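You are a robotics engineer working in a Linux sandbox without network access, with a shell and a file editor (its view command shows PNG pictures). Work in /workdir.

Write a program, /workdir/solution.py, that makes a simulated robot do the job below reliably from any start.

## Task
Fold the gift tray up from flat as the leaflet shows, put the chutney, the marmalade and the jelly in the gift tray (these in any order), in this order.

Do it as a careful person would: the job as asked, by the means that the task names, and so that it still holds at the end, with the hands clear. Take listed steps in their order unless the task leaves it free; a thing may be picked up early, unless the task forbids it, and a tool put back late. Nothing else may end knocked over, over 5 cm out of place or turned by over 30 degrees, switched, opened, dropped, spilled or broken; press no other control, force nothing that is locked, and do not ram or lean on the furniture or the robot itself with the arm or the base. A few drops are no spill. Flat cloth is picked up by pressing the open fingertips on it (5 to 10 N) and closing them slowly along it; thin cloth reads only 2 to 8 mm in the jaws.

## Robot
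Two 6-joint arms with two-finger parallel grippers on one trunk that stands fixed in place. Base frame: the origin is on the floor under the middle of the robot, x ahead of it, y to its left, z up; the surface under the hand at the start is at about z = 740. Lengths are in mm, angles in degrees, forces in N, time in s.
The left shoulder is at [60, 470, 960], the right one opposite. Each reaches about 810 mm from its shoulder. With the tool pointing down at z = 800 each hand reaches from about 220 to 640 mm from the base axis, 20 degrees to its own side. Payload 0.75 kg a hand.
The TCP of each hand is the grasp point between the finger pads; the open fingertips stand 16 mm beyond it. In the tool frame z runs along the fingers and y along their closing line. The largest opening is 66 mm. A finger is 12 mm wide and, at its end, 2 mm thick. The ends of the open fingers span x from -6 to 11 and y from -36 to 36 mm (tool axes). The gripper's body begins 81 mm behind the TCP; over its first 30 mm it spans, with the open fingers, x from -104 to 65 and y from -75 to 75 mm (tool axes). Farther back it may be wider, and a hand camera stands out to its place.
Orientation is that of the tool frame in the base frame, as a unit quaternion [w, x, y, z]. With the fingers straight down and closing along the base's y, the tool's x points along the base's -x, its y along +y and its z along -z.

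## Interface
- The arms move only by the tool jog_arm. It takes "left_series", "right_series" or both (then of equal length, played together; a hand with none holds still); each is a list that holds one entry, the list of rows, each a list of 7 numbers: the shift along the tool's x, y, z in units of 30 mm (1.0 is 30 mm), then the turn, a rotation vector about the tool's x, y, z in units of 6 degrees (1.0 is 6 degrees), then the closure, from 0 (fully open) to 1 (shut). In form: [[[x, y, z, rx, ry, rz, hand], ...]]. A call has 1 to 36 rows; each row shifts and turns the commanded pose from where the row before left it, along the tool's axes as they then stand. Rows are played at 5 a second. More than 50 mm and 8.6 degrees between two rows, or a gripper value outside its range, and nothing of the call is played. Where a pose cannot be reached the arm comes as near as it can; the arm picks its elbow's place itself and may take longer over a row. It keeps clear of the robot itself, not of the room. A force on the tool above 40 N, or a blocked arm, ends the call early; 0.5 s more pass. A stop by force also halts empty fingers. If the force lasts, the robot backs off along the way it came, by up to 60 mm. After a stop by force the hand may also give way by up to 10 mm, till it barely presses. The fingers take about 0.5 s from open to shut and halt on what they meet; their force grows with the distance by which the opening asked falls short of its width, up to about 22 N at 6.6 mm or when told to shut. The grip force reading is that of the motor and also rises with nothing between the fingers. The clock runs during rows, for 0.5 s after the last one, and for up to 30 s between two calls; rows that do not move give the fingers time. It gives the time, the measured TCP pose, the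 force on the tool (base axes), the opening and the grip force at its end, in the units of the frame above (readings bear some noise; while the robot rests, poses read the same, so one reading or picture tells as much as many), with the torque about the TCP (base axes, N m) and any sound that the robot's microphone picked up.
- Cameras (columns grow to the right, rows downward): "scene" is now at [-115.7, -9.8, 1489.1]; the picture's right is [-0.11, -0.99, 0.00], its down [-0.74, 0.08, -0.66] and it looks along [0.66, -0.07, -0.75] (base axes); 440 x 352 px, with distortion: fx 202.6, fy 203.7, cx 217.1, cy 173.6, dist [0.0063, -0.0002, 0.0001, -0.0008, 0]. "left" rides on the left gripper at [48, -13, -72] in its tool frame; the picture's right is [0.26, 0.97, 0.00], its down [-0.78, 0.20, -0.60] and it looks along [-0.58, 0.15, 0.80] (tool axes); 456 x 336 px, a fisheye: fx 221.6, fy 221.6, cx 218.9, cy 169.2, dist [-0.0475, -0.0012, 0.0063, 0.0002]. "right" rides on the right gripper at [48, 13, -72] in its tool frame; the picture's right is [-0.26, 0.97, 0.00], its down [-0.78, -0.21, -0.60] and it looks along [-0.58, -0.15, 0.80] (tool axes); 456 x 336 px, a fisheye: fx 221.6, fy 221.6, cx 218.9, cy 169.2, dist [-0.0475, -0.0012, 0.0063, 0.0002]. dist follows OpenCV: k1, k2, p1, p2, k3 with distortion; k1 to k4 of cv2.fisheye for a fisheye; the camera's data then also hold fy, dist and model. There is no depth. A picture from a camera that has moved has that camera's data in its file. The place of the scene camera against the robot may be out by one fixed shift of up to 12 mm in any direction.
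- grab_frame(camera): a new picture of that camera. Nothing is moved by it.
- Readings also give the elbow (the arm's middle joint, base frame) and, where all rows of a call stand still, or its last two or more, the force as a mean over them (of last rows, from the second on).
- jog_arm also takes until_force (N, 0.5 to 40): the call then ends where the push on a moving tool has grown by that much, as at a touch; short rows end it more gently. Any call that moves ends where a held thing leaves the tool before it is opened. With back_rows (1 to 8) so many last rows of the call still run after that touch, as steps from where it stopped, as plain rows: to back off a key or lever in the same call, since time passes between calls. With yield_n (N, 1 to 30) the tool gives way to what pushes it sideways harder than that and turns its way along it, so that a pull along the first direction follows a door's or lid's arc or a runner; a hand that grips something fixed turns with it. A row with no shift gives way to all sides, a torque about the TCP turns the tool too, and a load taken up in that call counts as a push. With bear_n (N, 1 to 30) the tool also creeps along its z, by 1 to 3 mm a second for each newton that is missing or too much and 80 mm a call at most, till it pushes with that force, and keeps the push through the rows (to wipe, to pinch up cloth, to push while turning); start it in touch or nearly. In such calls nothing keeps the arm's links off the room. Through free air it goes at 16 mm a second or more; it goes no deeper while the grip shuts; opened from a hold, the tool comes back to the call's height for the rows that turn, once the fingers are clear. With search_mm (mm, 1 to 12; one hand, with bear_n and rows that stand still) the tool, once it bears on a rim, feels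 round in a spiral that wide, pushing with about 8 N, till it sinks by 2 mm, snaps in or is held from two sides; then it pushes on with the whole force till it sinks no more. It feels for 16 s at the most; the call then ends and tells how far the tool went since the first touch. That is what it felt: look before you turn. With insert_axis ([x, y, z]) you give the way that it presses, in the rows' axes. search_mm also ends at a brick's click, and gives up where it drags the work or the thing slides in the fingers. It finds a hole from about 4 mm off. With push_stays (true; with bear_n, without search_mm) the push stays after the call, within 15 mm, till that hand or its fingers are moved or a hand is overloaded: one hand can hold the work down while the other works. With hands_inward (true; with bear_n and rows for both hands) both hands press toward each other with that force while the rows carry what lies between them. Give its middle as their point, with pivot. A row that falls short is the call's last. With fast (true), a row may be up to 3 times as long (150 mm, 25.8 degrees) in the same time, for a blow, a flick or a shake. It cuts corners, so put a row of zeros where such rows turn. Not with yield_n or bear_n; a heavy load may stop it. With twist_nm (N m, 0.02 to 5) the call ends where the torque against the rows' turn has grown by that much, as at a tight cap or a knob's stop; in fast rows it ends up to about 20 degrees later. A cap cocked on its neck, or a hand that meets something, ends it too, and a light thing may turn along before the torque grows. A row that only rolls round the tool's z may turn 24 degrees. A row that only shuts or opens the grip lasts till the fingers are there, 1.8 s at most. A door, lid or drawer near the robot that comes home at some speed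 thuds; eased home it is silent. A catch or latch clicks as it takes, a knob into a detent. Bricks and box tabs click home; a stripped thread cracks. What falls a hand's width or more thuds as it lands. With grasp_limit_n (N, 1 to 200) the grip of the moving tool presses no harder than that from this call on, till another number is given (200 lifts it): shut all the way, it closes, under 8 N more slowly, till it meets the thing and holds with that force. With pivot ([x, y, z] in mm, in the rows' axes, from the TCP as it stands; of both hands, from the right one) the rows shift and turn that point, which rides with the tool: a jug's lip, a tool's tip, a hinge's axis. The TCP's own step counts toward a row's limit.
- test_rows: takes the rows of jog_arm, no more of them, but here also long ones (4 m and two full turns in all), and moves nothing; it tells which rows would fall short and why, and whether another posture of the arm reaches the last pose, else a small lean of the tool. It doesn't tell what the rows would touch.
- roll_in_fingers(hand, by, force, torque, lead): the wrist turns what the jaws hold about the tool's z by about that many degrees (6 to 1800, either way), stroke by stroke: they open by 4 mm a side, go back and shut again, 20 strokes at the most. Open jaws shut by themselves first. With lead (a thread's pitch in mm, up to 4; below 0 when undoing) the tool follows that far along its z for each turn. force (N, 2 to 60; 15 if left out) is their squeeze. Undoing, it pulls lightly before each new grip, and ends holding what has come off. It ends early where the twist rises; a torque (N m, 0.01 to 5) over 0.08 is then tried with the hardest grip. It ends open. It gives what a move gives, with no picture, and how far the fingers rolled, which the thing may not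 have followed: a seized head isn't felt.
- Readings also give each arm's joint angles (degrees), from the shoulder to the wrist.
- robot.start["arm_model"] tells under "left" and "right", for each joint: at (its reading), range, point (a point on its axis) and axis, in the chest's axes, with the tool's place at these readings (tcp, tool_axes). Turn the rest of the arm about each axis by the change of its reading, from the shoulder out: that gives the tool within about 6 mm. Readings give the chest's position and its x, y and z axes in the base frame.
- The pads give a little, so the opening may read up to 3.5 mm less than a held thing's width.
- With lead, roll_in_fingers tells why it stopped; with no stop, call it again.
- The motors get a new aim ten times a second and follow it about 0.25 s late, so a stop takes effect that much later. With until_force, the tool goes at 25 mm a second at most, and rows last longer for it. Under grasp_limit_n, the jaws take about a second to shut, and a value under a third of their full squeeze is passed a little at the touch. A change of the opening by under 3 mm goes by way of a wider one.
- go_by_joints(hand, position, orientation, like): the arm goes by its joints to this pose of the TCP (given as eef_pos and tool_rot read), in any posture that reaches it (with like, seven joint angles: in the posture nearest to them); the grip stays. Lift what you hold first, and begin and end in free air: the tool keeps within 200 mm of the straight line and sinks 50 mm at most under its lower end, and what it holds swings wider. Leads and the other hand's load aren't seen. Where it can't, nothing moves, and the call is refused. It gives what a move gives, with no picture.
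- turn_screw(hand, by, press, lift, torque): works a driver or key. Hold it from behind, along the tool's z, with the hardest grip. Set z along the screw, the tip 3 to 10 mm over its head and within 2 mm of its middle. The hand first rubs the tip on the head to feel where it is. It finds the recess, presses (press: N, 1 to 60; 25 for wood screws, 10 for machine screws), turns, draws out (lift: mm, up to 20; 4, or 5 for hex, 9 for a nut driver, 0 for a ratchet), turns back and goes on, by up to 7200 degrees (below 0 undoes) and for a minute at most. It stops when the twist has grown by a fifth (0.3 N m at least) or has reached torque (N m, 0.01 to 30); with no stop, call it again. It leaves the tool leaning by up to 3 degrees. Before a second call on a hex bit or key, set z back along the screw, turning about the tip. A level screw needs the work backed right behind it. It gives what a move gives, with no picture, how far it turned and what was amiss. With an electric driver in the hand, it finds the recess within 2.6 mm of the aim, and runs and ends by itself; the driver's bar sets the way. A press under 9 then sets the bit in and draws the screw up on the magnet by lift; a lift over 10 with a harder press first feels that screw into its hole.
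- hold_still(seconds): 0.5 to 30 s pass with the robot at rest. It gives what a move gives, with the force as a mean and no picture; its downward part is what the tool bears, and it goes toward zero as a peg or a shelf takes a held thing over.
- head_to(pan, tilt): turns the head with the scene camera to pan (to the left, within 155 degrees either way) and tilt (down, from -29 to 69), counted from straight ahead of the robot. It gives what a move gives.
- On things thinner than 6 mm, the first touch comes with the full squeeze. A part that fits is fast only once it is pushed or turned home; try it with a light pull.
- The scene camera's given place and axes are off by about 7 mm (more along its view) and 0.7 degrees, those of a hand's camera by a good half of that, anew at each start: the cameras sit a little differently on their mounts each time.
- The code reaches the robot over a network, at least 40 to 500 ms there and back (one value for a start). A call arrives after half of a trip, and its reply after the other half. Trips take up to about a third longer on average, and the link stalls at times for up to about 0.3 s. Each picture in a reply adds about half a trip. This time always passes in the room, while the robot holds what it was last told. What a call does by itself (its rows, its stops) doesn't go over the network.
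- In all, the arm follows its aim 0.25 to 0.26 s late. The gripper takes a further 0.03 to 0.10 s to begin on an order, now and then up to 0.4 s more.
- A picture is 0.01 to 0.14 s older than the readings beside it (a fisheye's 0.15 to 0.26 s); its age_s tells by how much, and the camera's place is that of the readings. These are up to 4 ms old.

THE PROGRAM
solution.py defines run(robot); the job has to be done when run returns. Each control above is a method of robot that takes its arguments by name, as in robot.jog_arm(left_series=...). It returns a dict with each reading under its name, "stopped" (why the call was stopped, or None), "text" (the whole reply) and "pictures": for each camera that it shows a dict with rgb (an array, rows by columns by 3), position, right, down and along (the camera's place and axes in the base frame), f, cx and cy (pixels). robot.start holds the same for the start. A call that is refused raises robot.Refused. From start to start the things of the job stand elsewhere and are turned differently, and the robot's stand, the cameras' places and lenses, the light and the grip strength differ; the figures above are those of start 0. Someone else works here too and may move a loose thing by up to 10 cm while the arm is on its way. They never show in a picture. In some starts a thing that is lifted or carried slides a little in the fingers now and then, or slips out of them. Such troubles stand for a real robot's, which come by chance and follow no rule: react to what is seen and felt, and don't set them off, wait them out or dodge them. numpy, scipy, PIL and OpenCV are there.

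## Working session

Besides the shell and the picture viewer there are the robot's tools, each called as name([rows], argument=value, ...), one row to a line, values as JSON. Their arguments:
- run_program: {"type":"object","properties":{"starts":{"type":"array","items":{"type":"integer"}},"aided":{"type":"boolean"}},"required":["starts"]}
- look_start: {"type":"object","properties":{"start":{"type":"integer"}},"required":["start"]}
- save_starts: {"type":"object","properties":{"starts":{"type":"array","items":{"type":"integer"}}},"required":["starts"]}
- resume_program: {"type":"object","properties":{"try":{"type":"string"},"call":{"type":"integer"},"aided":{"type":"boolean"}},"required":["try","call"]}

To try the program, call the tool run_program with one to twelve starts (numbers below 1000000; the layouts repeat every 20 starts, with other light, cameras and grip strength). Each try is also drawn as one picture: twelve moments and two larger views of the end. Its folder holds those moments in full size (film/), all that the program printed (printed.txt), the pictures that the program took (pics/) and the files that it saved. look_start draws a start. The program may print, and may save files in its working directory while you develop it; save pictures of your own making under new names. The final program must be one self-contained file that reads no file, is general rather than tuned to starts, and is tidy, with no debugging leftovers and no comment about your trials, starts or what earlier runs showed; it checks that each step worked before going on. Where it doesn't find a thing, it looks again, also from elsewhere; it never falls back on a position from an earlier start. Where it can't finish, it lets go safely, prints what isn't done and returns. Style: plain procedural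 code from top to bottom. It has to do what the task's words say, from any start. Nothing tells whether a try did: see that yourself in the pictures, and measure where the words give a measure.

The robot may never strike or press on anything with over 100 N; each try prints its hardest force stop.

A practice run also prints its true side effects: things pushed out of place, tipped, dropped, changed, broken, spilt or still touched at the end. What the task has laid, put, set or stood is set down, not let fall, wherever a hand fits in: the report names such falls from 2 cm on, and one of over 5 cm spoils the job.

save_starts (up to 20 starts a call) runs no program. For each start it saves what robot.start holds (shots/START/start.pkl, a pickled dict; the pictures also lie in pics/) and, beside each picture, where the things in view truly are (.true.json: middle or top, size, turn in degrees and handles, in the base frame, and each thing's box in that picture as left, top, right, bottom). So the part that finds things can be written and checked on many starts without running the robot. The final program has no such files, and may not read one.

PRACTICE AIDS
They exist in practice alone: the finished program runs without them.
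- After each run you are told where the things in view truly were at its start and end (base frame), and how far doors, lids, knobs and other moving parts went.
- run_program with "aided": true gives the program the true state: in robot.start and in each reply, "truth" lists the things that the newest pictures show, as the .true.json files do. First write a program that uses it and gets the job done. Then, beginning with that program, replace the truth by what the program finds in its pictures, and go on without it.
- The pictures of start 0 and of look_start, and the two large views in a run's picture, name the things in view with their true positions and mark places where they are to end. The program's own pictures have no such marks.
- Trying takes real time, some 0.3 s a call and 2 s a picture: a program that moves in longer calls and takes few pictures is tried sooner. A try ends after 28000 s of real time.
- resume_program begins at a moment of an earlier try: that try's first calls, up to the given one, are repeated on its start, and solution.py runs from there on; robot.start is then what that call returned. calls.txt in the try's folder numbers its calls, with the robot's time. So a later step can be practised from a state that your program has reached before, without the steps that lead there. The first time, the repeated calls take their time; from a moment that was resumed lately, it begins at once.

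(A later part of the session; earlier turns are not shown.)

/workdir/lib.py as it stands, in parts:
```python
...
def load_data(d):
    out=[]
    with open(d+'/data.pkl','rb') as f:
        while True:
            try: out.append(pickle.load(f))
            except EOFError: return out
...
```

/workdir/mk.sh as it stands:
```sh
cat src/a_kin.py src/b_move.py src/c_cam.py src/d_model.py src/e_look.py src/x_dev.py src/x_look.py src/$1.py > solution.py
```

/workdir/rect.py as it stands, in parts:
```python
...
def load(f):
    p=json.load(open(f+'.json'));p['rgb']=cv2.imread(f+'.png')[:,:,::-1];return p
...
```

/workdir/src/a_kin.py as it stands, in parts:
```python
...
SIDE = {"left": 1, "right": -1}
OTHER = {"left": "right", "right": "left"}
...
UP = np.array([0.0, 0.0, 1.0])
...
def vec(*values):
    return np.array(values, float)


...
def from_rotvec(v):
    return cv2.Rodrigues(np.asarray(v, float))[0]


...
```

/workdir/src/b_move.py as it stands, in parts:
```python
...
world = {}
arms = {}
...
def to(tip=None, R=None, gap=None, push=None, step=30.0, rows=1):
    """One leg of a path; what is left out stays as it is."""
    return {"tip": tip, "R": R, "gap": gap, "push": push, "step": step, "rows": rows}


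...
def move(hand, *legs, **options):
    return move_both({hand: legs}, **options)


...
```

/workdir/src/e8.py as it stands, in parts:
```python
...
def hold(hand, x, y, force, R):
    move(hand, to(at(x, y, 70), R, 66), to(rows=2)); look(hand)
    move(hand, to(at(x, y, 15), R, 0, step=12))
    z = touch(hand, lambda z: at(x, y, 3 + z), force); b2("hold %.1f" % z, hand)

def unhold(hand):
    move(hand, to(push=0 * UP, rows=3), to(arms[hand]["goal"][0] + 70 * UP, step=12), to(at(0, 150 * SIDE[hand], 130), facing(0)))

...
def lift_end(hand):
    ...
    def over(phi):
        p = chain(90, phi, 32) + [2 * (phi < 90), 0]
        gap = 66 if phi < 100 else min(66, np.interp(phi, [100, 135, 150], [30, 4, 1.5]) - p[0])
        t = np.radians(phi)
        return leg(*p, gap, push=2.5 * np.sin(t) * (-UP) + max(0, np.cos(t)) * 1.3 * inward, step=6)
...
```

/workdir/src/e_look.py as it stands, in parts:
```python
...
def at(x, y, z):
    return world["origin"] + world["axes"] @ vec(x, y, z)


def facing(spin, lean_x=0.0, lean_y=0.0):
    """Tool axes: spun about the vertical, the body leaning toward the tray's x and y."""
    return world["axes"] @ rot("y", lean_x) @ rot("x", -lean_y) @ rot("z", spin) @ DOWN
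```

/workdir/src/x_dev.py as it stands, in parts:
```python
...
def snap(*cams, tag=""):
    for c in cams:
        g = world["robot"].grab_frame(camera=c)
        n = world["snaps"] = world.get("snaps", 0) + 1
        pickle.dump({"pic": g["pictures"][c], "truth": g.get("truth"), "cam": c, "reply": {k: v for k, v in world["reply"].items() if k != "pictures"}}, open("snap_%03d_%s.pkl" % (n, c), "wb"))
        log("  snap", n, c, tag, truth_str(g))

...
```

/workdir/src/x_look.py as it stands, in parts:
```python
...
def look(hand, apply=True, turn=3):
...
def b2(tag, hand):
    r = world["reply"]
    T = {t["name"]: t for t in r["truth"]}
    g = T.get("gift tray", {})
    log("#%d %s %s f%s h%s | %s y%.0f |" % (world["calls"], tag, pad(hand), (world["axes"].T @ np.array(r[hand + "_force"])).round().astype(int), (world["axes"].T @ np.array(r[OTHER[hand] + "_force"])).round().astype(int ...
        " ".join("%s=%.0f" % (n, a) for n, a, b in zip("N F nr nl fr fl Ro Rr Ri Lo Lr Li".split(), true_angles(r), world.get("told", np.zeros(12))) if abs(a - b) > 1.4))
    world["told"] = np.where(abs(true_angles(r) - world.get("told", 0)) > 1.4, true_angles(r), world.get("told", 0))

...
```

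```bash
cd /workdir; cat src/e8.py; cat lib.py mont.py
```

```text
def slide(hand, goal, yaw):
    R = facing(-90 * SIDE[hand])
    move(hand, to(at(0, 0, 110), R, 66), to(rows=2)); look(hand)
    z = touch(hand, lambda z: at(0, 0, 3 + z), 8); b2("touch", hand)
    way = unit(vec(*goal, 740) - world["origin"])
    R1 = rot("z", yaw) @ world["axes"].T @ R
    move(hand, to(push=-8 * UP + 3.5 * way, rows=3), to(vec(*goal, 743 + z), R1, step=8), to(push=0 * UP, rows=3)); b2("slid", hand)
    move(hand, to(vec(*goal, 850), step=10), to(rows=2)); look(hand)


def hold(hand, x, y, force, R):
    move(hand, to(at(x, y, 70), R, 66), to(rows=2)); look(hand)
    move(hand, to(at(x, y, 15), R, 0, step=12))
    z = touch(hand, lambda z: at(x, y, 3 + z), force); b2("hold %.1f" % z, hand)

def unhold(hand):
    move(hand, to(push=0 * UP, rows=3), to(arms[hand]["goal"][0] + 70 * UP, step=12), to(at(0, 150 * SIDE[hand], 130), facing(0)))

def lift(hand, sx, y, r, F, H, up, angles):
    s = SIDE[hand]; other = OTHER[hand]
    world["sgn"] = sgn = -sx * s
    def P(out, z, R, gap=66): return at(sx * (104 - r + out), y, z) - sgn * gap / 2 * R[:, 1]
    inward = -sx * world["axes"][:, 0]
    R = facing(90 * s, 7 * sx)
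    move(hand, to(P(r, 70, R), R), to(rows=2)); look(hand)
    move(hand, to(P(r + 6, 15, R), R, step=12), to(rows=2)); look(hand, turn=0.5)
    z0 = touch(hand, lambda z: P(r + 4, z, R), 5); b2("down %.1f" % z0, hand)
    move_both({hand: [to(P(r, z0, R), push=-5 * UP + 5 * inward, rows=4), to(push=-2.5 * UP + 6 * inward, rows=6), to(push=-2.5 * UP + F * inward, rows=3)], other: [to(push=-H * UP - 3 * inward, rows=10), to(push=-H * UP - (F - 3) * inward, rows=3)]}); b2("ease", hand)
    for a in angles:
        c, n = np.cos(np.radians(a)), np.sin(np.radians(a))
        u = up * min(1, a / 13)
        move(hand, to(P(r * c, z0 + r * n, R), push=F * (c * inward - n * UP) + u * (n * inward + c * UP), rows=3, step=5)); b2("rise %d %s" % (a, world["axes"].T @ (true_pose(hand)[0] - arms[hand]["goal"][0])), hand)
    a = np.radians(angles[-1]) * np.linspace(1, 0.3, 5)
    move(hand, *[to(P(r * np.cos(b), z0 + r * np.sin(b), R), push=3 * inward, step=6) for b in a])
    move_both({hand: [to(push=0 * UP, rows=2), to(P(r + 10, 25, R), rows=4)], other: [to(push=-H * UP, rows=2)]}); b2("off", hand)
    move(hand, to(P(r + 10, 90, R)), to(at(sx * 40, 130 * s, 120)))

def sweep(hand, sx, top):
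    s = SIDE[hand]; other = OTHER[hand]
    world["sgn"] = sgn = -sx * s
    def P(out, z, R, gap=66): return at(sx * (59 + out), 55 * s, z) - sgn * gap / 2 * R[:, 1]
    inward = -sx * world["axes"][:, 0]
    R = facing((90 if sx > 0 else 65) * s, 13 * sx, (22 if sx > 0 else 10) * s)
    move(hand, to(P(45, 70, R), R), to(rows=2)); look(hand)
    move(hand, to(P(53, 15, R), R, step=12), to(rows=2)); look(hand, turn=0.5)
    z0 = touch(hand, lambda z: P(51, z, R), 2); b2("down %.1f" % z0, hand)
    a0 = true_angles(world["reply"])[(sx + 1) // 2]
    if a0 < 4: raise Trouble("no lift")
    def leg(a):
        c, n = np.cos(np.radians(a)), np.sin(np.radians(a))
        d = min(9, 45 * np.sin(np.radians(first)) - 1)
        out, z = (45 * c + 1.5 * n - d / 3, 45 * n - d) if a < 72 else (37 * c + 1.5 * n, 1.5 + 37 * n - 1.5 * c)
        return to(P(out, z0 + z, R), R, push=(4.5 + max(0, a - 127) * 0.35) * (n * inward + c * UP) + 3 * max(0, 1 - a / 50) * inward, rows=1)
    first = a0
    move(hand, leg(a0) | {"rows": 5, "push": 3 * inward})
    for a1 in (50, 100, 125, 145, top):
        move_both({hand: [leg(a) for a in np.linspace(a0, a1, 6)[1:]], other: [to(push=-22 * UP - 4 * np.sin(np.radians(max(a1, 90))) * inward, rows=5)]}); b2("sweep %d %s" % (a1, world["axes"].T @ (true_pose(hand)[0] - arms[hand]["goal"][0])), hand)
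        a0 = a1
    move(hand, *[leg(a) | {"push": 0 * UP} for a in np.linspace(top, 90, 6)], to(P(15, 40, R)), to(P(20, 100, R))); b2("free", hand)


def ear(hand, sx, top=172):
    sy = SIDE[hand]; world["sgn"] = 0
    def leg(a, z=12, extra=0, **k):
        s, off, lean = [np.interp(a, [-50, 0, 45, 90, 130, 170], v) for v in ([40, 43, 42, 38, 34, 30], [12, 7, 8, 13, 17, 11], [3, 14, 16, 6, 0, 0])]
        a = np.radians(a)
        out, n = vec(-sx * np.sin(a), sy * np.cos(a), 0), vec(sx * np.cos(a), sy * np.sin(a), 0)
        return to(at(*(vec(sx * 62, sy * 117.3, z) + s * out + (off + extra) * n)), facing(0, sx * lean, sy * lean), 0, **k)
    move(hand, leg(-50, 80, 8), leg(-50, 12, 8, step=12))
    a0 = -50
    for a1 in (0, 45, 90, 130, top):
        move(hand, *[leg(a, step=8) for a in np.linspace(a0, a1, 5)[1:]]); b2("ear %d" % a1, hand); a0 = a1
    move(hand, *[leg(a, step=8) for a in np.linspace(top, 90, 6)[1:]], leg(80, 80, step=12)); b2("free", hand)

def ears(hand):
    sy = SIDE[hand]
    hold(OTHER[hand], 0, -20 * sy, 15, facing(0, 0, -30 * sy))
    move(hand, to(at(0, sy * 140, 100), facing(0), 66), to(rows=2)); look(hand)
    ear(hand, 1); ear(hand, -1)
    move(hand, to(at(0, sy * 140, 100), facing(0), 66), to(rows=2)); look(hand)

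def lift_end(hand):
    sy = SIDE[hand]; world["sgn"] = sy; r = 96
    R = facing(0, 0, 7 * sy)
    P = lambda out, z: at(0, sy * (120.8 + out), z) - sy * 33 * R[:, 1]
    inward = -sy * world["axes"][:, 1]
    move(hand, to(P(r, 70), R), to(rows=2)); look(hand)
    move(hand, to(P(r + 6, 15), R, step=12), to(rows=2)); look(hand, turn=0.5)
    z0 = touch(hand, lambda z: P(r + 4, z), 5); b2("down %.1f" % z0, hand)
    move(hand, to(P(r, z0), push=-5 * UP + 5 * inward, rows=4), to(push=-2.5 * UP + 5.5 * inward, rows=6)); b2("ease", hand)
    for a in (6, 13, 25, 38):
        c, n = np.cos(np.radians(a)), np.sin(np.radians(a))
        move(hand, to(P(r * c - 0.5, z0 + r * n), push=5 * (c * inward - n * UP) + min(1, a / 13) * (n * inward + c * UP), rows=3, step=5)); b2("rise %d" % a, hand)
    move(hand, *[to(P(r * np.cos(b), z0 + r * np.sin(b)), push=3 * inward, step=6) for b in np.radians([30, 22, 15])], to(P(r + 10, 25), push=0 * UP, rows=4), to(P(r + 10, 60))); b2("off", hand)

def roll(hand):
    sy = SIDE[hand]; world["sgn"] = -sy
    R = facing(0); inward = -sy * world["axes"][:, 1]
    def leg(out, z, gap=66, push=0 * UP, **k): return to(at(0, sy * (120.8 + out + gap / 2), z), R, gap, push, **k)
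    move(hand, leg(110, 60), leg(108, 14, step=12), to(rows=2)); look(hand, turn=0.5)
    def chain(a, phi, s):
        a1, a2, a3 = np.radians([a, a + phi / 2, a + phi])
        d = lambda t: vec(np.cos(t), np.sin(t))
        return vec(0, 1.5) + 45 * d(a1) + 6.8 * d(a2) + s * d(a3) + 1.5 * d(a3 - np.pi / 2)
    def up(a):
        p = chain(a, 10 * min(1, a / 25), 44) + [2 + 11 * 0.42, -11]
        return leg(*p, push=inward * min(3, 1.2 / np.sin(np.radians(a))), step=8)
    a0 = 10
    for a1 in (40, 70, 90):
        move(hand, *[up(a) for a in np.linspace(a0, a1, 6)]); b2("up %d" % a1, hand); a0 = a1
    def over(phi):
        p = chain(90, phi, 32) + [2 * (phi < 90), 0]
        gap = 66 if phi < 100 else min(66, np.interp(phi, [100, 135, 150], [30, 4, 1.5]) - p[0])
        t = np.radians(phi)
        return leg(*p, gap, push=2.5 * np.sin(t) * (-UP) + max(0, np.cos(t)) * 1.3 * inward, step=6)
    a0 = 23
    for a1 in (60, 90, 115, 135, 150, 165, 178):
        move(hand, *[over(a) for a in np.linspace(a0, a1, 5)[1:]]); b2("over %d w%.0f" % (a1, world["reply"][hand + "_width"]), hand); a0 = a1
        if a1 in (90, 135): snap(hand)
    move(hand, to(gap=0, push=0 * UP, rows=4)); b2("shut w%.1f" % world["reply"][hand + "_width"], hand)
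    move(hand, to(gap=30, rows=4)); b2("open", hand)
    move(hand, to(at(0, sy * 118, 110), gap=66, step=12), to(rows=2)); b2("clear", hand); snap(hand, "scene")

def prepare():
    move("left", to(vec(330, 260, 940)))
    slide("right", (372, 0), -3)
    move("right", to(at(0, -150, 130), facing(0)))

def break_crease(sx):
    y = 0 if sx > 0 else 70
    hold("right", 69 * sx, y - 30, 18, facing(0, 12 * sx, -30))
    lift("left", -sx, y, 163, 5, 18, 1.3, (6, 13, 25, 38))
    unhold("right"); b2("let go", "right")

def walls():
    hold("right", 0, -20, 22, facing(0, 0, -30))
    sweep("left", 1, 160); sweep("left", -1, 160)
    move("left", to(at(0, 150, 130))); unhold("right")

def away(hand):
    move(hand, to(at(0, 170 * SIDE[hand], 140))); unhold(OTHER[hand])

def run(robot):
    stages(robot, [prepare, lambda: break_crease(1), lambda: break_crease(-1), walls,
                   lambda: ears("left"), lambda: lift_end("left"), lambda: roll("left"), lambda: away("left")], ("019_start7", 4))
exec("".join(open("/workdir/src/%s.py"%n).read() for n in "a_kin b_move c_cam d_model e_look".split()))
import pickle, glob
np.set_printoptions(precision=2, suppress=True, linewidth=200)
def load_data(d):
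    out=[]
    with open(d+'/data.pkl','rb') as f:
        while True:
            try: out.append(pickle.load(f))
            except EOFError: return out
def torques(h):
    r=world['reply']; q=inverse(h,*reading(h))
    tip,R,P,A=forward(h,q); F=np.array(r[h+'_force']); T=np.array(r[h+'_ft_torque'])
    return q,-(np.cross(A,tip-R@TIP-P)@F/1000+A@T)
import sys,cv2,numpy as np,glob,os
# usage: mont.py out cols scale files...
out,cols,sc=sys.argv[1],int(sys.argv[2]),float(sys.argv[3])
ims=[]
for f in sys.argv[4:]:
    im=cv2.imread(f)
    if 'scene' in f and os.environ.get('CROP'):
        x,y,w=[int(a) for a in os.environ['CROP'].split(',')]
        im=im[y:y+int(w*336/456),x:x+w]
    elif ('left' in f or 'right' in f) and os.environ.get('FLIP','1')=='1': im=im[::-1,::-1]
    im=cv2.resize(im,(int(456*sc),int(336*sc)),interpolation=cv2.INTER_CUBIC)
    cv2.putText(im,os.path.basename(f)[:-4],(4,14),0,0.5,(0,255,0),1)
    ims.append(im)
while len(ims)%cols: ims.append(ims[0]*0)
cv2.imwrite(out,np.vstack([np.hstack(ims[i:i+cols]) for i in range(0,len(ims),cols)]))
```

```bash
cd /workdir; d=runs/022_start7; grep -v "snap" $d/log.txt | cut -c1-220; ls $d $d/pics $d/film; cat $d/calls.txt | tail -30
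```

```text
== stage 4 call 84
  look 14 right shift [-0.8 -1.4  7.3] twist [ 0.6 -1.2 -1. ] 133 0.86 tips [ -7.7 -43.5  58.7] [-8.6 14.2 89.9]
#75 hold 4.5 [  3.  -19.4   7.7] f[ 8  8 14] h[ 2 -4 -2] | [362  -6 741] y3 | N=82 F=82 nr=-34 nl=-34 fr=-33 fl=-33
  look 15 left shift [ 7.4 -2.6  2.9] twist [3.  0.9 0.8] 82 0.76 tips [  9.9 110.9 101.9] [  9.2 176.8 104.7]
#78 ear 0 [ 68.  159.6  12.3] f[ 6 -5 -4] h[ 6  8 15] | [362  -7 741] y3 | fl=13
#79 ear 45 [ 39.8 152.5  12.3] f[ 8 -4 -4] h[ 5  7 14] | [361  -7 741] y3 | fl=46
#80 ear 90 [ 25.6 129.6  13.6] f[ 0  2 -2] h[ 6  6 15] | [361  -8 741] y3 | fl=86
#81 ear 130 [ 24.8 107.4  15.3] f[-5  8  3] h[ 5  7 15] | [361  -8 741] y3 | fl=127
#82 ear 172 [46.9 87.3 14.9] f[-5  7  2] h[ 4  6 15] | [361  -8 741] y3 | F=80 fl=169
#83 free [ 25.6 135.   79.7] f[-1  0 -4] h[ 5  6 16] | [361  -8 741] y3 | fl=87
#85 ear 0 [-71.3 158.5  13.6] f[ 2 -6 -3] h[ 4  6 15] | [361  -8 741] y3 | N=81 nl=-8
#86 ear 45 [-37.9 150.   11.9] f[-4  4  4] h[ 4  5 15] | [361  -8 741] y3 | nl=40
#87 ear 90 [-23.5 129.9  12.6] f[-4  5  2] h[ 5  6 15] | [361  -8 741] y3 | N=86 nl=84
#88 ear 130 [-23.2 108.3  13.5] f[-2  8  2] h[ 3  6 15] | [361  -8 741] y3 | nl=135
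#89 ear 172 [-42.2  89.9  12.9] f[ 7 -6 -4] h[ 4  5 16] | [361  -8 741] y3 | N=80 nl=172
#90 free [-26.5 135.   79.9] f[ 3 -7 -4] h[ 4  5 15] | [361  -8 741] y3 | nl=90
  look 16 left shift [5.7 0.6 1.6] twist [1.9 0.  0.1] 81 0.69 tips [ -0.4 109.  100. ] [  0.3 174.9  98.3]
== stage 5 call 107
  look 17 left shift [1.3 0.8 0.1] twist [ 1.8 -0.2 -0.3] 62 0.71 tips [ -4.2 153.3  78. ] [ -4.1 218.7  69.5]
  look 18 left shift [-1.3 -0.4  1.4] twist [ 2.1 -0.2 -0.6] 30 0.53 tips [ -5.8 158.2  22.3] [ -5.4 223.8  14.8]
#95 down 3.3 [  1.2 218.3   3.4] f[ 3 -5  7] h[ 2  4 16] | [361  -9 741] y3 | 
#96 ease [ -0.4 214.3   3.9] f[-3 11 -1] h[ 3  1 18] | [361  -9 741] y3 | 
#97 rise 6 [ -0.3 213.   15.1] f[ 1  6 -5] h[ 1  1 17] | [361 -10 741] y3 | Lo=4 Lr=4 Li=3
#98 rise 13 [ -0.4 210.3  27.1] f[-1  7 -4] h[ 2  3 18] | [361 -10 741] y3 | Lo=7 Lr=8 Li=7
#99 rise 25 [ -5.9 192.6  48.4] f[ 1  0 -4] h[ 2  3 18] | [361 -10 741] y3 | Lo=1 Lr=-1 Li=-1
#100 rise 38 [ -6.  183.7  65. ] f[ 1  1 -4] h[ 3  2 17] | [361 -10 741] y3 | 
#101 off [  3.8 224.7  61.5] f[ 0  0 -4] h[ 3  2 17] | [361 -10 741] y3 | 
== stage 6 call 119
  look 19 left shift [-1.1  0.3  1.3] twist [ 2.1 -0.2 -0.7] 7 0.50 tips [ -0.9 232.5  11.9] [ -0.8 298.5  11.6]
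#103 up 40 [  0.4 189.9  60.4] f[ 1  1 -5] h[ 2  2 18] | [361 -10 741] y3 | 
#104 up 70 [ -0.1 148.9  84.2] f[-4  6  1] h[ 2  2 16] | [361 -10 741] y3 | 
#105 up 90 [ -1.1 116.3  88.4] f[-4  7  0] h[ 3  3 18] | [361 -10 741] y3 | 
#106 over 60 w66 [ 0.2 90.3 71.4] f[-4  6  1] h[ 1  2 18] | [361 -10 741] y3 | 
#107 over 90 w66 [ 0.9 82.9 52.9] f[-3  4  2] h[ 2  3 17] | [361 -10 741] y3 | 
#108 over 115 w55 [ 0.  83.3 38. ] f[-3  8  1] h[ 1  2 18] | [361 -10 741] y3 | 
#109 over 135 w34 [ 0.5 89.8 29.3] f[-3  7  3] h[ 2  2 17] | [361 -10 741] y3 | 
#110 over 150 w25 [-0.9 97.1 22.7] f[-1 -1  3] h[ 1  2 18] | [361 -10 741] y3 | 
#111 over 165 w18 [ -0.8 102.8  18.1] f[0 0 2] h[ 2  1 17] | [361 -10 741] y3 | fl=89
#112 over 178 w11 [ -0.6 110.4  15.2] f[ 6 -8 -4] h[ 2  2 18] | [361 -10 741] y3 | 
#113 shut w1.9 [ -0.7 115.   15.3] f[ 4 -8  0] h[ 1  1 17] | [361 -10 741] y3 | fl=92
#114 open [ -0.7 101.3  15.5] f[ 4 -6 -5] h[ 2  2 18] | [360 -10 741] y3 | fl=87
#115 clear [  2.2  84.8 111.5] f[ 0  0 -5] h[ 1  1 18] | [360 -10 741] y3 | 
== stage 7 call 138
== stage 8 call 140
runs/022_start7:
calls.txt
data.pkl
film
film.png
log.txt
pics
printed.txt
snap_014_right.pkl
snap_015_left.pkl
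snap_016_left.pkl
snap_017_left.pkl
snap_018_left.pkl
snap_019_left.pkl
snap_020_left.pkl
snap_021_left.pkl
snap_022_left.pkl
snap_023_scene.pkl
solution.py
stage4.pkl
stage5.pkl
stage6.pkl
stage7.pkl
stage8.pkl

runs/022_start7/film:
00_157s.png
01_167s.png
02_177s.png
03_187s.png
04_197s.png
05_208s.png
06_208s.png
07_220s.png
08_232s.png
09_245s.png
10_251s.png
11_256s.png

runs/022_start7/pics:
111_right.json
111_right.png
117_left.json
117_left.png
136_left.json
136_left.png
138_left.json
138_left.png
141_left.json
141_left.png
152_left.json
152_left.png
159_left.json
159_left.png
162_left.json
162_left.png
170_left.json
170_left.png
171_scene.json
171_scene.png
111 208.0 s grab_frame
112 210.9 s jog_arm
113 212.1 s jog_arm
114 214.7 s jog_arm
115 215.9 s jog_arm
116 217.1 s jog_arm
117 218.7 s jog_arm
118 220.3 s jog_arm
119 223.7 s jog_arm
120 226.2 s jog_arm
121 226.2 s grab_frame
122 229.4 s jog_arm
123 232.2 s jog_arm
124 234.0 s jog_arm
125 235.8 s jog_arm
126 237.3 s jog_arm
127 237.3 s grab_frame
128 238.8 s jog_arm
129 240.2 s jog_arm
130 240.3 s grab_frame
131 241.7 s jog_arm
132 243.6 s jog_arm
133 245.0 s jog_arm
134 246.8 s jog_arm
135 248.6 s jog_arm
136 251.2 s jog_arm
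137 251.3 s grab_frame
138 251.4 s grab_frame
139 252.7 s jog_arm
140 256.3 s jog_arm
```

View /workdir/start0/pics/000_scene.png

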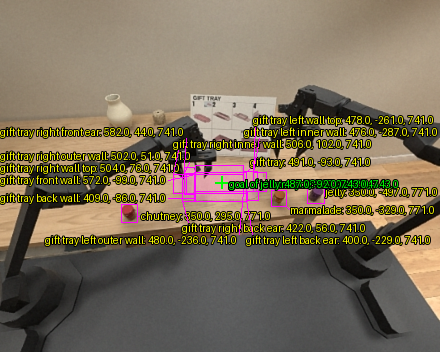

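```bash
cd /workdir; d=runs/022_start7; CROP=140,140,160 python3 mont.py v/a.png 3 1 $d/pics/117_left.png $d/pics/136_left.png $d/pics/138_left.png $d/pics/141_left.png $d/pics/170_left.png $d/pics/171_scene.png
```

```text
(no output)
```

View /workdir/v/a.png

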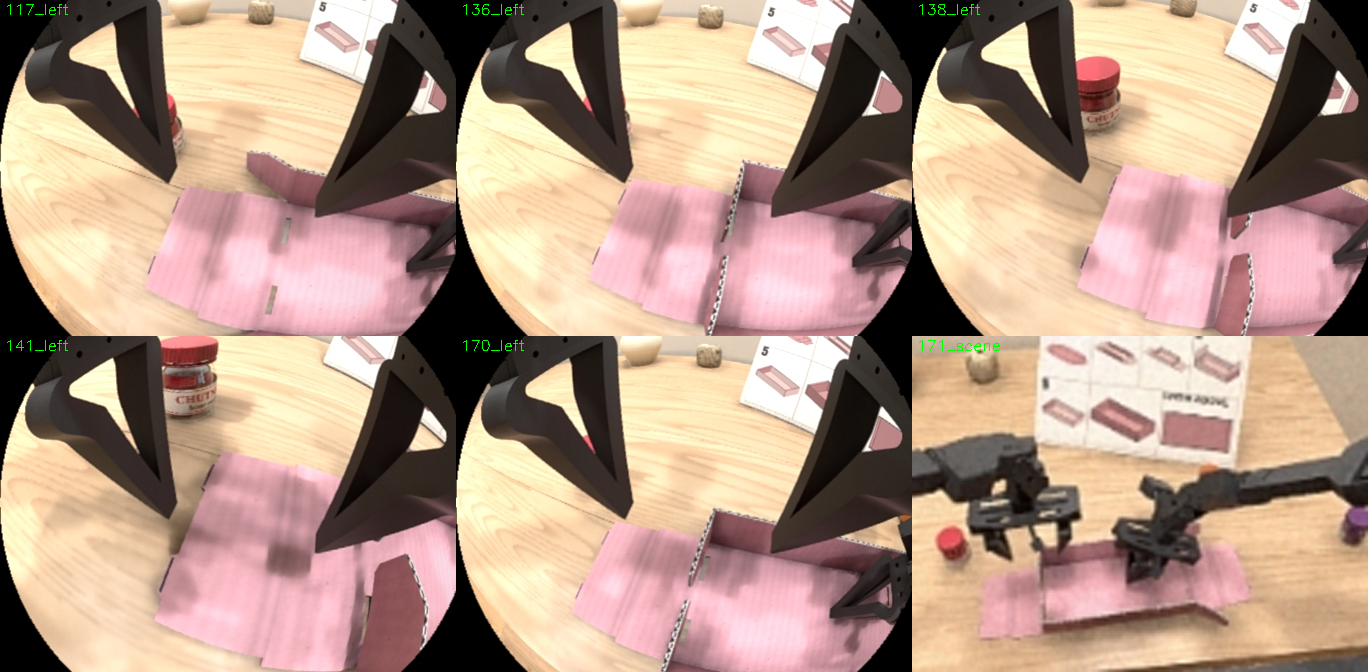

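```bash
cd /workdir; python3 - <<'E'
s=open('src/e8.py').read()
a=s.index("def lift_end"); b=s.index("def roll")
new='''def lift_end(hand, sx=-1, top=48):
    sy = SIDE[hand]; world["sgn"] = 0
    if arms[OTHER[hand]]["push"].any(): unhold(OTHER[hand])
    move(OTHER[hand], to(at(-20, -300 * sy, 200)))
    R = facing(-90 * sy, 7 * sx)
    G = lambda z: at(sx * (59.5 + z * 0.13), 70 * sy, z)
    move(hand, to(G(90), R, 66), to(rows=2)); look(hand)
    move(hand, to(G(60), R, 30), to(G(10), step=12), to(gap=0, rows=4), to(rows=2)); b2("grip w%.1f" % world["reply"][hand + "_width"], hand)
    pivot = at(0, 120.8 * sy, 0)
    def leg(a):
        T = from_rotvec(-sy * np.radians(a) * world["axes"][:, 0])
        return to(pivot + T @ (G(10) - pivot) + 4 * UP * min(1, a / 8), T @ R)
    move(hand, *[leg(a) for a in np.linspace(0, top / 2, 6)]); b2("tilt", hand)
    move(hand, *[leg(a) for a in np.linspace(top / 2, top, 6)]); b2("tilt", hand); snap("scene")
    move(hand, *[leg(a) for a in np.linspace(top, 0, 11)]); b2("back", hand)
    move(hand, to(gap=30, rows=3), to(G(90), step=15), to(at(0, sy * 190, 90), facing(0), 66), to(rows=2)); b2("free", hand); look(hand)
    hold(OTHER[hand], 0, -20 * sy, 15, facing(0, 0, -30 * sy))

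'''
s=s[:a]+new+s[b:]
s=s.replace('("019_start7", 4)','("022_start7", 5)')
open('src/e9.py','w').write(s)
E
sh mk.sh e9; head -5 runs/022_start7/calls.txt
```

```text
1 1.0 s go_by_joints
2 1.8 s go_by_joints
3 3.8 s jog_arm
4 8.2 s jog_arm
5 8.3 s grab_frame
```

resume_program(try="022_start7", call=107, aided=true)

```text
start 7: the program ran to its end; ended at 273 s after 37 calls; force stops 0; side effects: none; picture: runs/023_start7/film.png
truly, at the start (base frame, mm): gift tray middle [373.0, -82.0, 741.0], turned -87.0 degrees; chutney middle [445.0, 258.0, 771.0], turned -23.0 degrees; gift tray inside top [377.0, -82.0, 743.0], turned -87.0 degrees; marmalade middle [546.0, -201.0, 771.0], turned 76.0 degrees; jelly middle [421.0, -435.0, 771.0], turned 110.0 degrees; gift tray right inner wall middle [384.0, -276.0, 741.0], turned to -0.0 degrees (shut 90.0, open 0.0); gift tray right wall top middle [383.0, -251.0, 741.0], turned to -0.0 degrees (shut 90.0, open 0.0); gift tray right back ear middle [461.0, -220.0, 741.0], turned to -0.0 degrees (shut 90.0, open 0.0); gift tray right outer wall middle [381.0, -225.0, 741.0], turned to 0.0 degrees (shut 90.0, open 0.0); gift tray left wall top middle [362.0, 87.0, 741.0], turned to -0.0 degrees (shut 90.0, open 0.0); gift tray left inner wall middle [361.0, 113.0, 741.0], turned to -0.0 degrees (shut 90.0, open 0.0); gift tray left outer wall middle [364.0, 61.0, 741.0], turned to 0.0 degrees (shut 90.0, open 0.0); gift tray left front ear middle [284.0, 56.0, 741.0], turned to -0.0 degrees (shut 90.0, open 0.0); gift tray right front ear middle [301.0, -229.0, 741.0], turned to 0.0 degrees (shut 90.0, open 0.0); gift tray left back ear middle [444.0, 66.0, 741.0], turned to 0.0 degrees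 (shut 90.0, open 0.0); gift tray front wall middle [291.0, -87.0, 741.0], turned to -0.0 degrees (shut 90.0, open 0.0)
truly, at the end (base frame, mm): gift tray middle [369.0, -11.0, 741.0], turned -88.0 degrees; chutney middle [445.0, 258.0, 771.0], turned -23.0 degrees; gift tray inside top [373.0, -11.0, 743.0], turned -88.0 degrees; marmalade middle [546.0, -201.0, 771.0], turned 76.0 degrees; jelly middle [421.0, -435.0, 771.0], turned 110.0 degrees; gift tray left inner wall middle [365.0, 119.0, 796.0], turned to 41.5 degrees (shut 90.0, open 0.0); gift tray left wall top middle [365.0, 137.0, 780.0], turned to 50.8 degrees (shut 90.0, open 0.0); gift tray left outer wall middle [365.0, 124.0, 759.0], turned to 50.6 degrees (shut 90.0, open 0.0); gift tray left back ear middle [402.0, 109.0, 766.0], turned to 86.4 degrees (shut 90.0, open 0.0); gift tray right back ear middle [449.0, -148.0, 761.0], turned to -32.4 degrees (shut 90.0, open 0.0); gift tray right outer wall middle [374.0, -155.0, 742.0], turned to 0.7 degrees (shut 90.0, open 0.0); gift tray right wall top middle [375.0, -181.0, 742.0], turned to 0.0 degrees (shut 90.0, open 0.0); gift tray left front ear middle [329.0, 106.0, 766.0], turned to 87.1 degrees (shut 90.0, open 0.0); gift tray right front ear middle [298.0, -152.0, 761.0], turned to -33.6 degrees (shut 90.0, open 0.0); gift tray right inner wall middle [376.0, -206.0, 742.0], turned to 0.0 degrees (shut 90.0, open 0.0); gift tray back wall middle [432.0, -9.0, 764.0], turned to 82.0 degrees (shut 90.0, open 0.0)
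truly, parts that move: gift tray right inner wall turns from 90 (shut) to 0 (open) degrees: -0 at the start, -0 to -0 on the way, 0 at the end; gift tray right wall top turns from 90 (shut) to 0 (open) degrees: -0 at the start, -0 to -0 on the way, 0 at the end; gift tray right back ear turns from 90 (shut) to 0 (open) degrees: -0 at the start, -33.7 to -0 on the way, -32.4 at the end; gift tray right outer wall turns from 90 (shut) to 0 (open) degrees: 0 at the start, 0 to 1.1 on the way, 0.7 at the end; gift tray left wall top turns from 90 (shut) to 0 (open) degrees: -0 at the start, -0 to 94 on the way, 50.8 at the end; gift tray left inner wall turns from 90 (shut) to 0 (open) degrees: -0 at the start, -0 to 80 on the way, 41.5 at the end; gift tray left outer wall turns from 90 (shut) to 0 (open) degrees: 0 at the start, 0 to 91.9 on the way, 50.6 at the end; gift tray left front ear turns from 90 (shut) to 0 (open) degrees: -0 at the start, -34 to 172 on the way, 87.1 at the end
```

```bash
cd /workdir; d=$(ls -d runs/* | tail -1); grep -v "snap\|look" $d/log.txt | sed 's/ h\[[-0-9 ]*\]//' | cut -c1-200
```

```text
== stage 5 call 107
#95 grip w1.8 [-59.9  67.9  12.4] f[-4  7  2] | [368 -10 742] y2 | N=84
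#96 tilt [-59.2  78.3  37.6] f[ 3 -6 -2] | [363   4 792] y2 | N=86 Lo=20 Lr=2
#97 tilt [-57.2  93.   51.8] f[ 1 -1  6] | [357  31 829] y3 | N=89 Lo=47
#98 back [-58.8  66.5  15.3] f[-3  7  4] | [370 -10 744] y3 | N=85 Lo=20
#99 free [  1.2 187.4  91.4] f[ 3 -5 -2] | [370 -10 741] y2 | N=83
#103 hold 4.9 [  2.4 -18.2   8. ] f[ 7  8 14] | [371  -8 741] y2 | 
== stage 6 call 123
#105 up 40 [ -0.4 192.1  58.6] f[-1  2 -5] | [370 -11 741] y2 | Lo=41 Lr=5 Li=4
#106 up 70 [ -1.2 150.3  84.8] f[-6  7  2] | [370 -11 741] y2 | Lo=65 Lr=10 Li=9
#107 up 90 [ -1.2 116.3  88.9] f[-5  6  1] | [370 -11 741] y2 | fl=89 Lo=87
#108 over 60 w66 [ 0.9 90.3 72.8] f[-5  7  4] | [370 -11 741] y2 | nl=103 fl=100 Lo=92 Lr=39 Li=13
#109 over 90 w66 [ 1.4 81.9 54.7] f[-5  8  5] | [370 -11 741] y2 | Lr=70
#110 over 115 w54 [ 1.9 81.5 43. ] f[-6  8  7] | [370 -11 741] y2 | F=82 nl=102 fl=102 Lr=72 Li=33
#111 over 135 w34 [ 2.2 87.5 32.9] f[-4  6  5] | [370 -11 741] y2 | nl=91 fl=91 Lo=88 Lr=84 Li=43
#112 over 150 w25 [ 1.7 94.9 25.7] f[ 0 -2  6] | [370 -12 741] y2 | N=85 F=85 Lo=90 Lr=92 Li=54
#113 over 165 w19 [  2.  101.   21.8] f[ 3 -4 11] | [370 -12 741] y2 | Lr=94 Li=65
#114 over 178 w16 [  2.  103.5  21.9] f[ 5 -7  1] | [370 -12 741] y2 | nl=89 fl=89 Lr=86 Li=78
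#115 shut w16.1 [  2.1 103.8  21.9] f[ 5 -6  0] | [370 -12 741] y2 | Li=80
#116 open [ 0.6 98.7 21.3] f[ 1 -2 -2] | [370 -12 741] y2 | Lo=88 Lr=82 Li=74
#117 clear [ -0.2  84.6 112.6] f[ 0  0 -4] | [369 -12 741] y2 | N=83 F=82 nl=87 fl=86 Lo=51 Lr=51 Li=42
== stage 7 call 142
== stage 8 call 144
```

```bash
cd /workdir; d=runs/023_start7; ls $d/pics/*.png; python3 - <<'E'
import json,cv2,numpy as np
for t in json.load(open('shots/7/pics/000_scene.true.json')) if False else []: pass
import glob
f=glob.glob('shots/7/pics/*scene.true.json')[0]
J=json.load(open(f))
for t in (J if isinstance(J,list) else J.get('things',J)):
    if 'left' in t['name'] or t['name'] in('gift tray','gift tray inside'): print(t)
im=cv2.imread('runs/022_start7/pics/141_left.png')[::-1,::-1]
a=cv2.resize(im[100:300,130:280],None,fx=4,fy=4,interpolation=cv2.INTER_CUBIC)
cv2.imwrite('v/b.png',a)
E
CROP=140,140,160 python3 mont.py v/a.png 3 1 $(ls $d/pics/*.png | tail -9)
```

```text
runs/023_start7/pics/137_left.png
runs/023_start7/pics/142_left.png
runs/023_start7/pics/147_scene.png
runs/023_start7/pics/150_left.png
runs/023_start7/pics/153_right.png
runs/023_start7/pics/158_left.png
runs/023_start7/pics/165_left.png
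runs/023_start7/pics/168_left.png
runs/023_start7/pics/176_left.png
runs/023_start7/pics/177_scene.png
{'name': 'gift tray', 'centre': [373.0, -82.0, 741.0], 'size': [241.0, 118.0, 3.0], 'yaw': -87.0, 'tilt': 0, 'foot_top_z': [740.0, 743.0], 'box': [200, 211, 254, 240]}
{'name': 'gift tray inside', 'top': [377.0, -82.0, 743.0], 'size': [197.0, 91.0], 'yaw': -87.0}
{'name': 'gift tray left wall top', 'centre': [362.0, 87.0, 741.0], 'moves': 'turns', 'axis': [1.0, 0.06, 0.0], 'pivot': [362.0, 84.0, 741.0], 'now': -0.0, 'shut_open': [90.0, 0.0], 'box': [190, 219, 192, 241]}
{'name': 'gift tray left inner wall', 'centre': [361.0, 113.0, 741.0], 'handles': [[360.0, 127.0, 741.0]], 'moves': 'turns', 'axis': [1.0, 0.06, 0.0], 'pivot': [362.0, 91.0, 741.0], 'now': -0.0, 'shut_open': [90.0, 0.0], 'box': [180, 219, 190, 242]}
{'name': 'gift tray left outer wall', 'centre': [364.0, 61.0, 741.0], 'moves': 'turns', 'axis': [1.0, 0.06, 0.0], 'pivot': [365.0, 39.0, 741.0], 'now': 0.0, 'shut_open': [90.0, 0.0], 'box': [190, 217, 202, 242]}
{'name': 'gift tray left front ear', 'centre': [284.0, 56.0, 741.0], 'handles': [[286.0, 78.0, 741.0]], 'moves': 'turns', 'axis': [1.0, 0.06, 0.0], 'pivot': [283.0, 30.0, 741.0], 'now': -0.0, 'shut_open': [90.0, 0.0], 'box': [190, 240, 204, 250]}
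{'name': 'gift tray left back ear', 'centre': [444.0, 66.0, 741.0], 'handles': [[439.0, 87.0, 741.0]], 'moves': 'turns', 'axis': [1.0, 0.06, 0.0], 'pivot': [448.0, 40.0, 741.0], 'now': 0.0, 'shut_open': [90.0, 0.0], 'box': [189, 210, 200, 218]}
```

View /workdir/v/a.png

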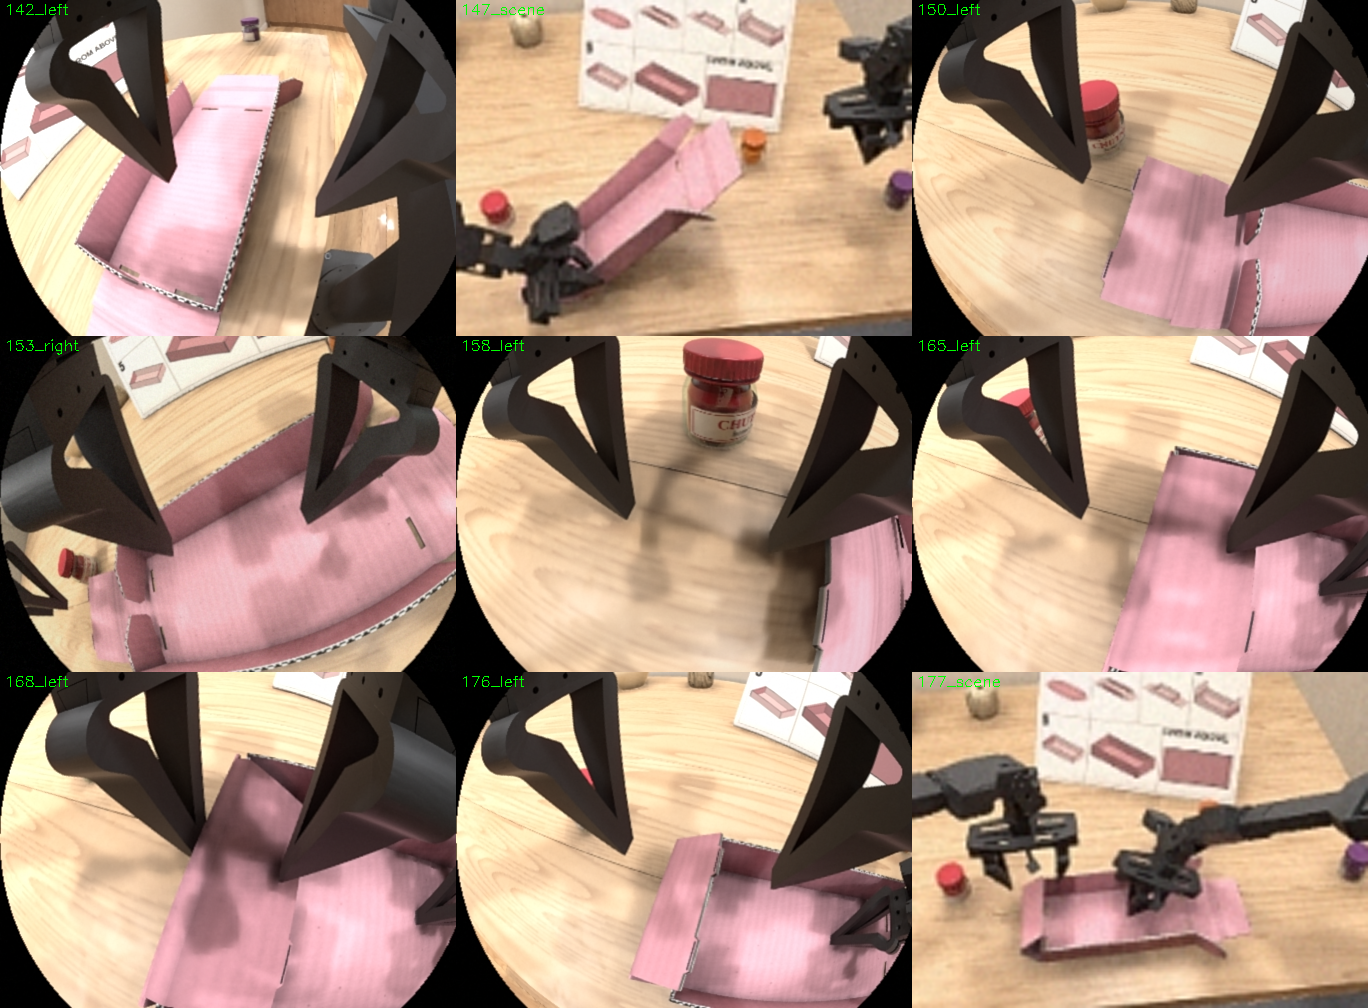

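View /workdir/v/b.png

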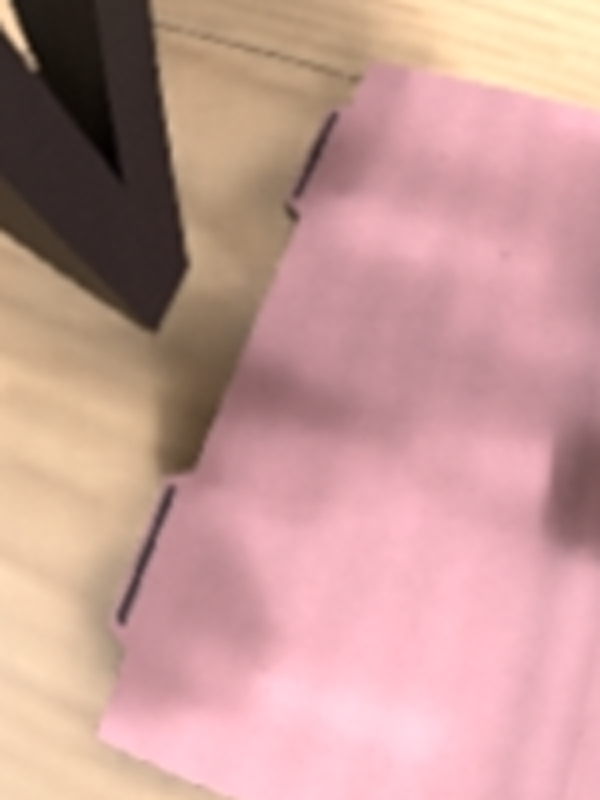

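```bash
cd /workdir; cat > ends.py <<'E'
from lib import *
import sys
D=load_data(sys.argv[1]); side=sys.argv[2] if len(sys.argv)>2 else 'left'
for i,(r,a) in enumerate(D):
    T={t['name']:t for t in r.get('truth',[])}
    try: o,m,n=[T['gift tray %s %s'%(side,k)]['now'] for k in ('outer wall','wall top','inner wall')]
    except KeyError: continue
    if o+m+n<215: continue
    d=lambda t: vec(np.cos(np.radians(t)),np.sin(np.radians(t)))
    h=vec(120.8,1.5)+45*d(o)+6.8*d(o+m)
    print(i,o,m,n,'hinge',h,'end44',h+44*d(o+m+n),'w',r['left_width'],r['left_finger_force'],[k for k in r if 'sound' in k or 'heard' in k], T['gift tray']['foot_top_z'],T['gift tray']['tilt'])
E
python3 ends.py runs/023_start7
python3 - <<'E'
import cv2,numpy as np
im=cv2.imread('/workdir/runs/023_start7/pics/158_left.png')[::-1,::-1]
a=cv2.resize(im[166:336,340:456],None,fx=5,fy=5,interpolation=cv2.INTER_CUBIC)
im=cv2.imread('/workdir/runs/023_start7/pics/176_left.png')[::-1,::-1]
b=cv2.resize(im[150:320,170:300],None,fx=5,fy=5,interpolation=cv2.INTER_CUBIC)
cv2.imwrite('/workdir/v/b.png',np.hstack([a,b]))
E
```

```text
19 88.0 83.9 43.3 hinge [115.64  47.43] end44 [79.68 22.07] w 34.0 0.3 [] [740.0, 743.0] 0
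20 89.7 92.1 53.7 hinge [114.24  46.29] end44 [89.32 10.02] w 25.4 1.4 [] [740.0, 743.0] 0
21 88.6 94.0 65.4 hinge [115.11  46.18] end44 [98.62  5.38] w 19.2 7.1 [] [740.0, 743.0] 0
22 88.4 85.6 78.2 hinge [115.29  47.19] end44 [101.84   5.3 ] w 16.4 32.6 [] [740.0, 743.0] 0
23 88.4 84.4 80.0 hinge [115.31  47.33] end44 [102.3   5.3] w 16.1 33.5 [] [740.0, 743.0] 0
24 87.7 82.4 74.2 hinge [115.91  47.63] end44 [96.83  7.99] w 30.1 1.3 [] [740.0, 743.0] 0
```

View /workdir/v/b.png

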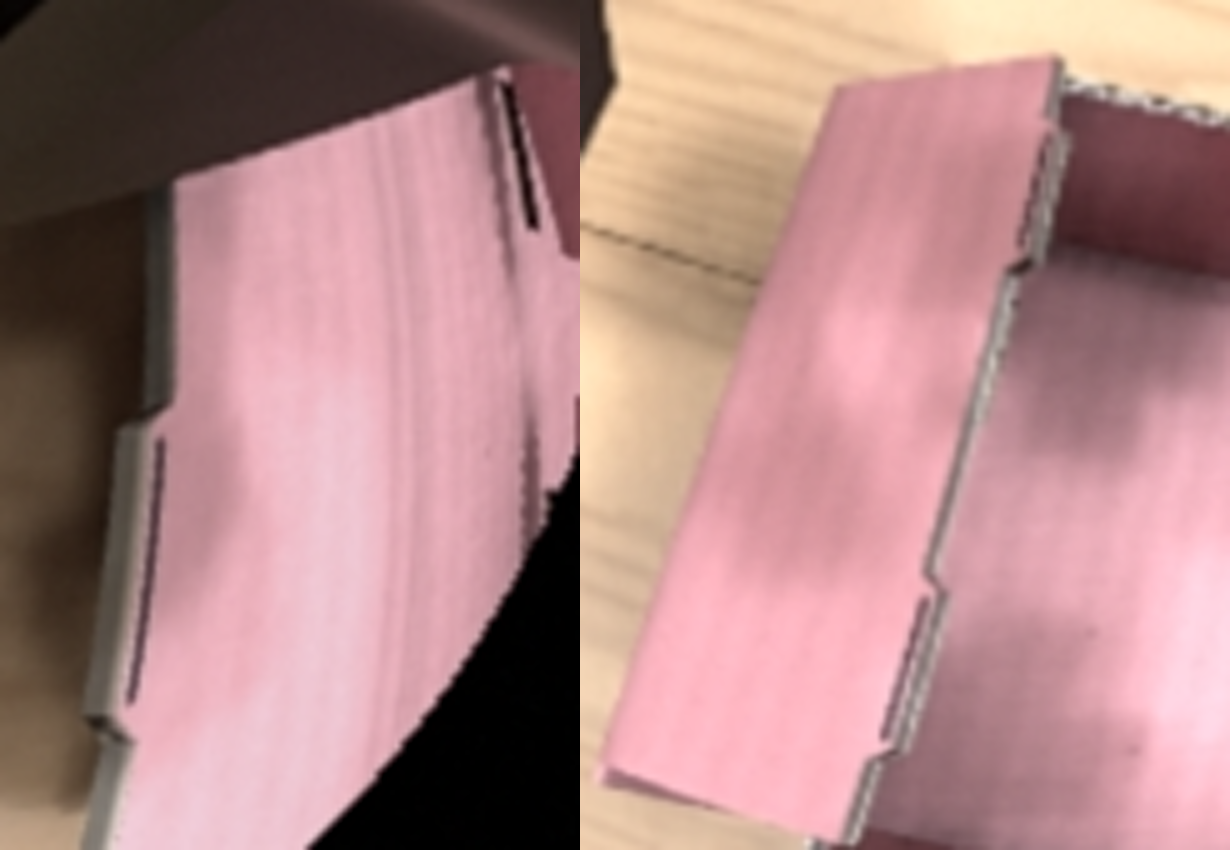

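```bash
cd /workdir; python3 - <<'E'
s=open('src/e9.py').read()
a=s.index("    a0 = 23\n"); b=s.index("def prepare")
new='''    a0 = 23
    for a1 in (60, 90, 110):
        move(hand, *[over(a) for a in np.linspace(a0, a1, 5)[1:]]); b2("over %d w%.0f" % (a1, world["reply"][hand + "_width"]), hand); a0 = a1
    for out, z, back in ((-38, 28, 8), (-37, 17, 3), (-32, 8, 2), (-25, 5, 2), (-18, 5, 2)):
        move(hand, leg(out, z, back - out, -2 * UP * (z > 15), step=3)); b2("tuck w%.1f g%.0f" % (world["reply"][hand + "_width"], world["reply"][hand + "_finger_force"]), hand)
    move(hand, leg(-4, 5, 0, rows=5), to(rows=2)); b2("shut w%.1f" % world["reply"][hand + "_width"], hand)
    move(hand, to(gap=30, rows=4)); b2("open", hand)
    move(hand, to(at(0, sy * 118, 110), gap=66, step=12), to(rows=2)); b2("clear", hand); snap(hand, "scene")

'''
s=s[:a]+new+s[b:]
s=s.replace('("022_start7", 5)','("023_start7", 6)')
open('src/e9.py','w').write(s)
E
sh mk.sh e9
```

```text
(no output)
```

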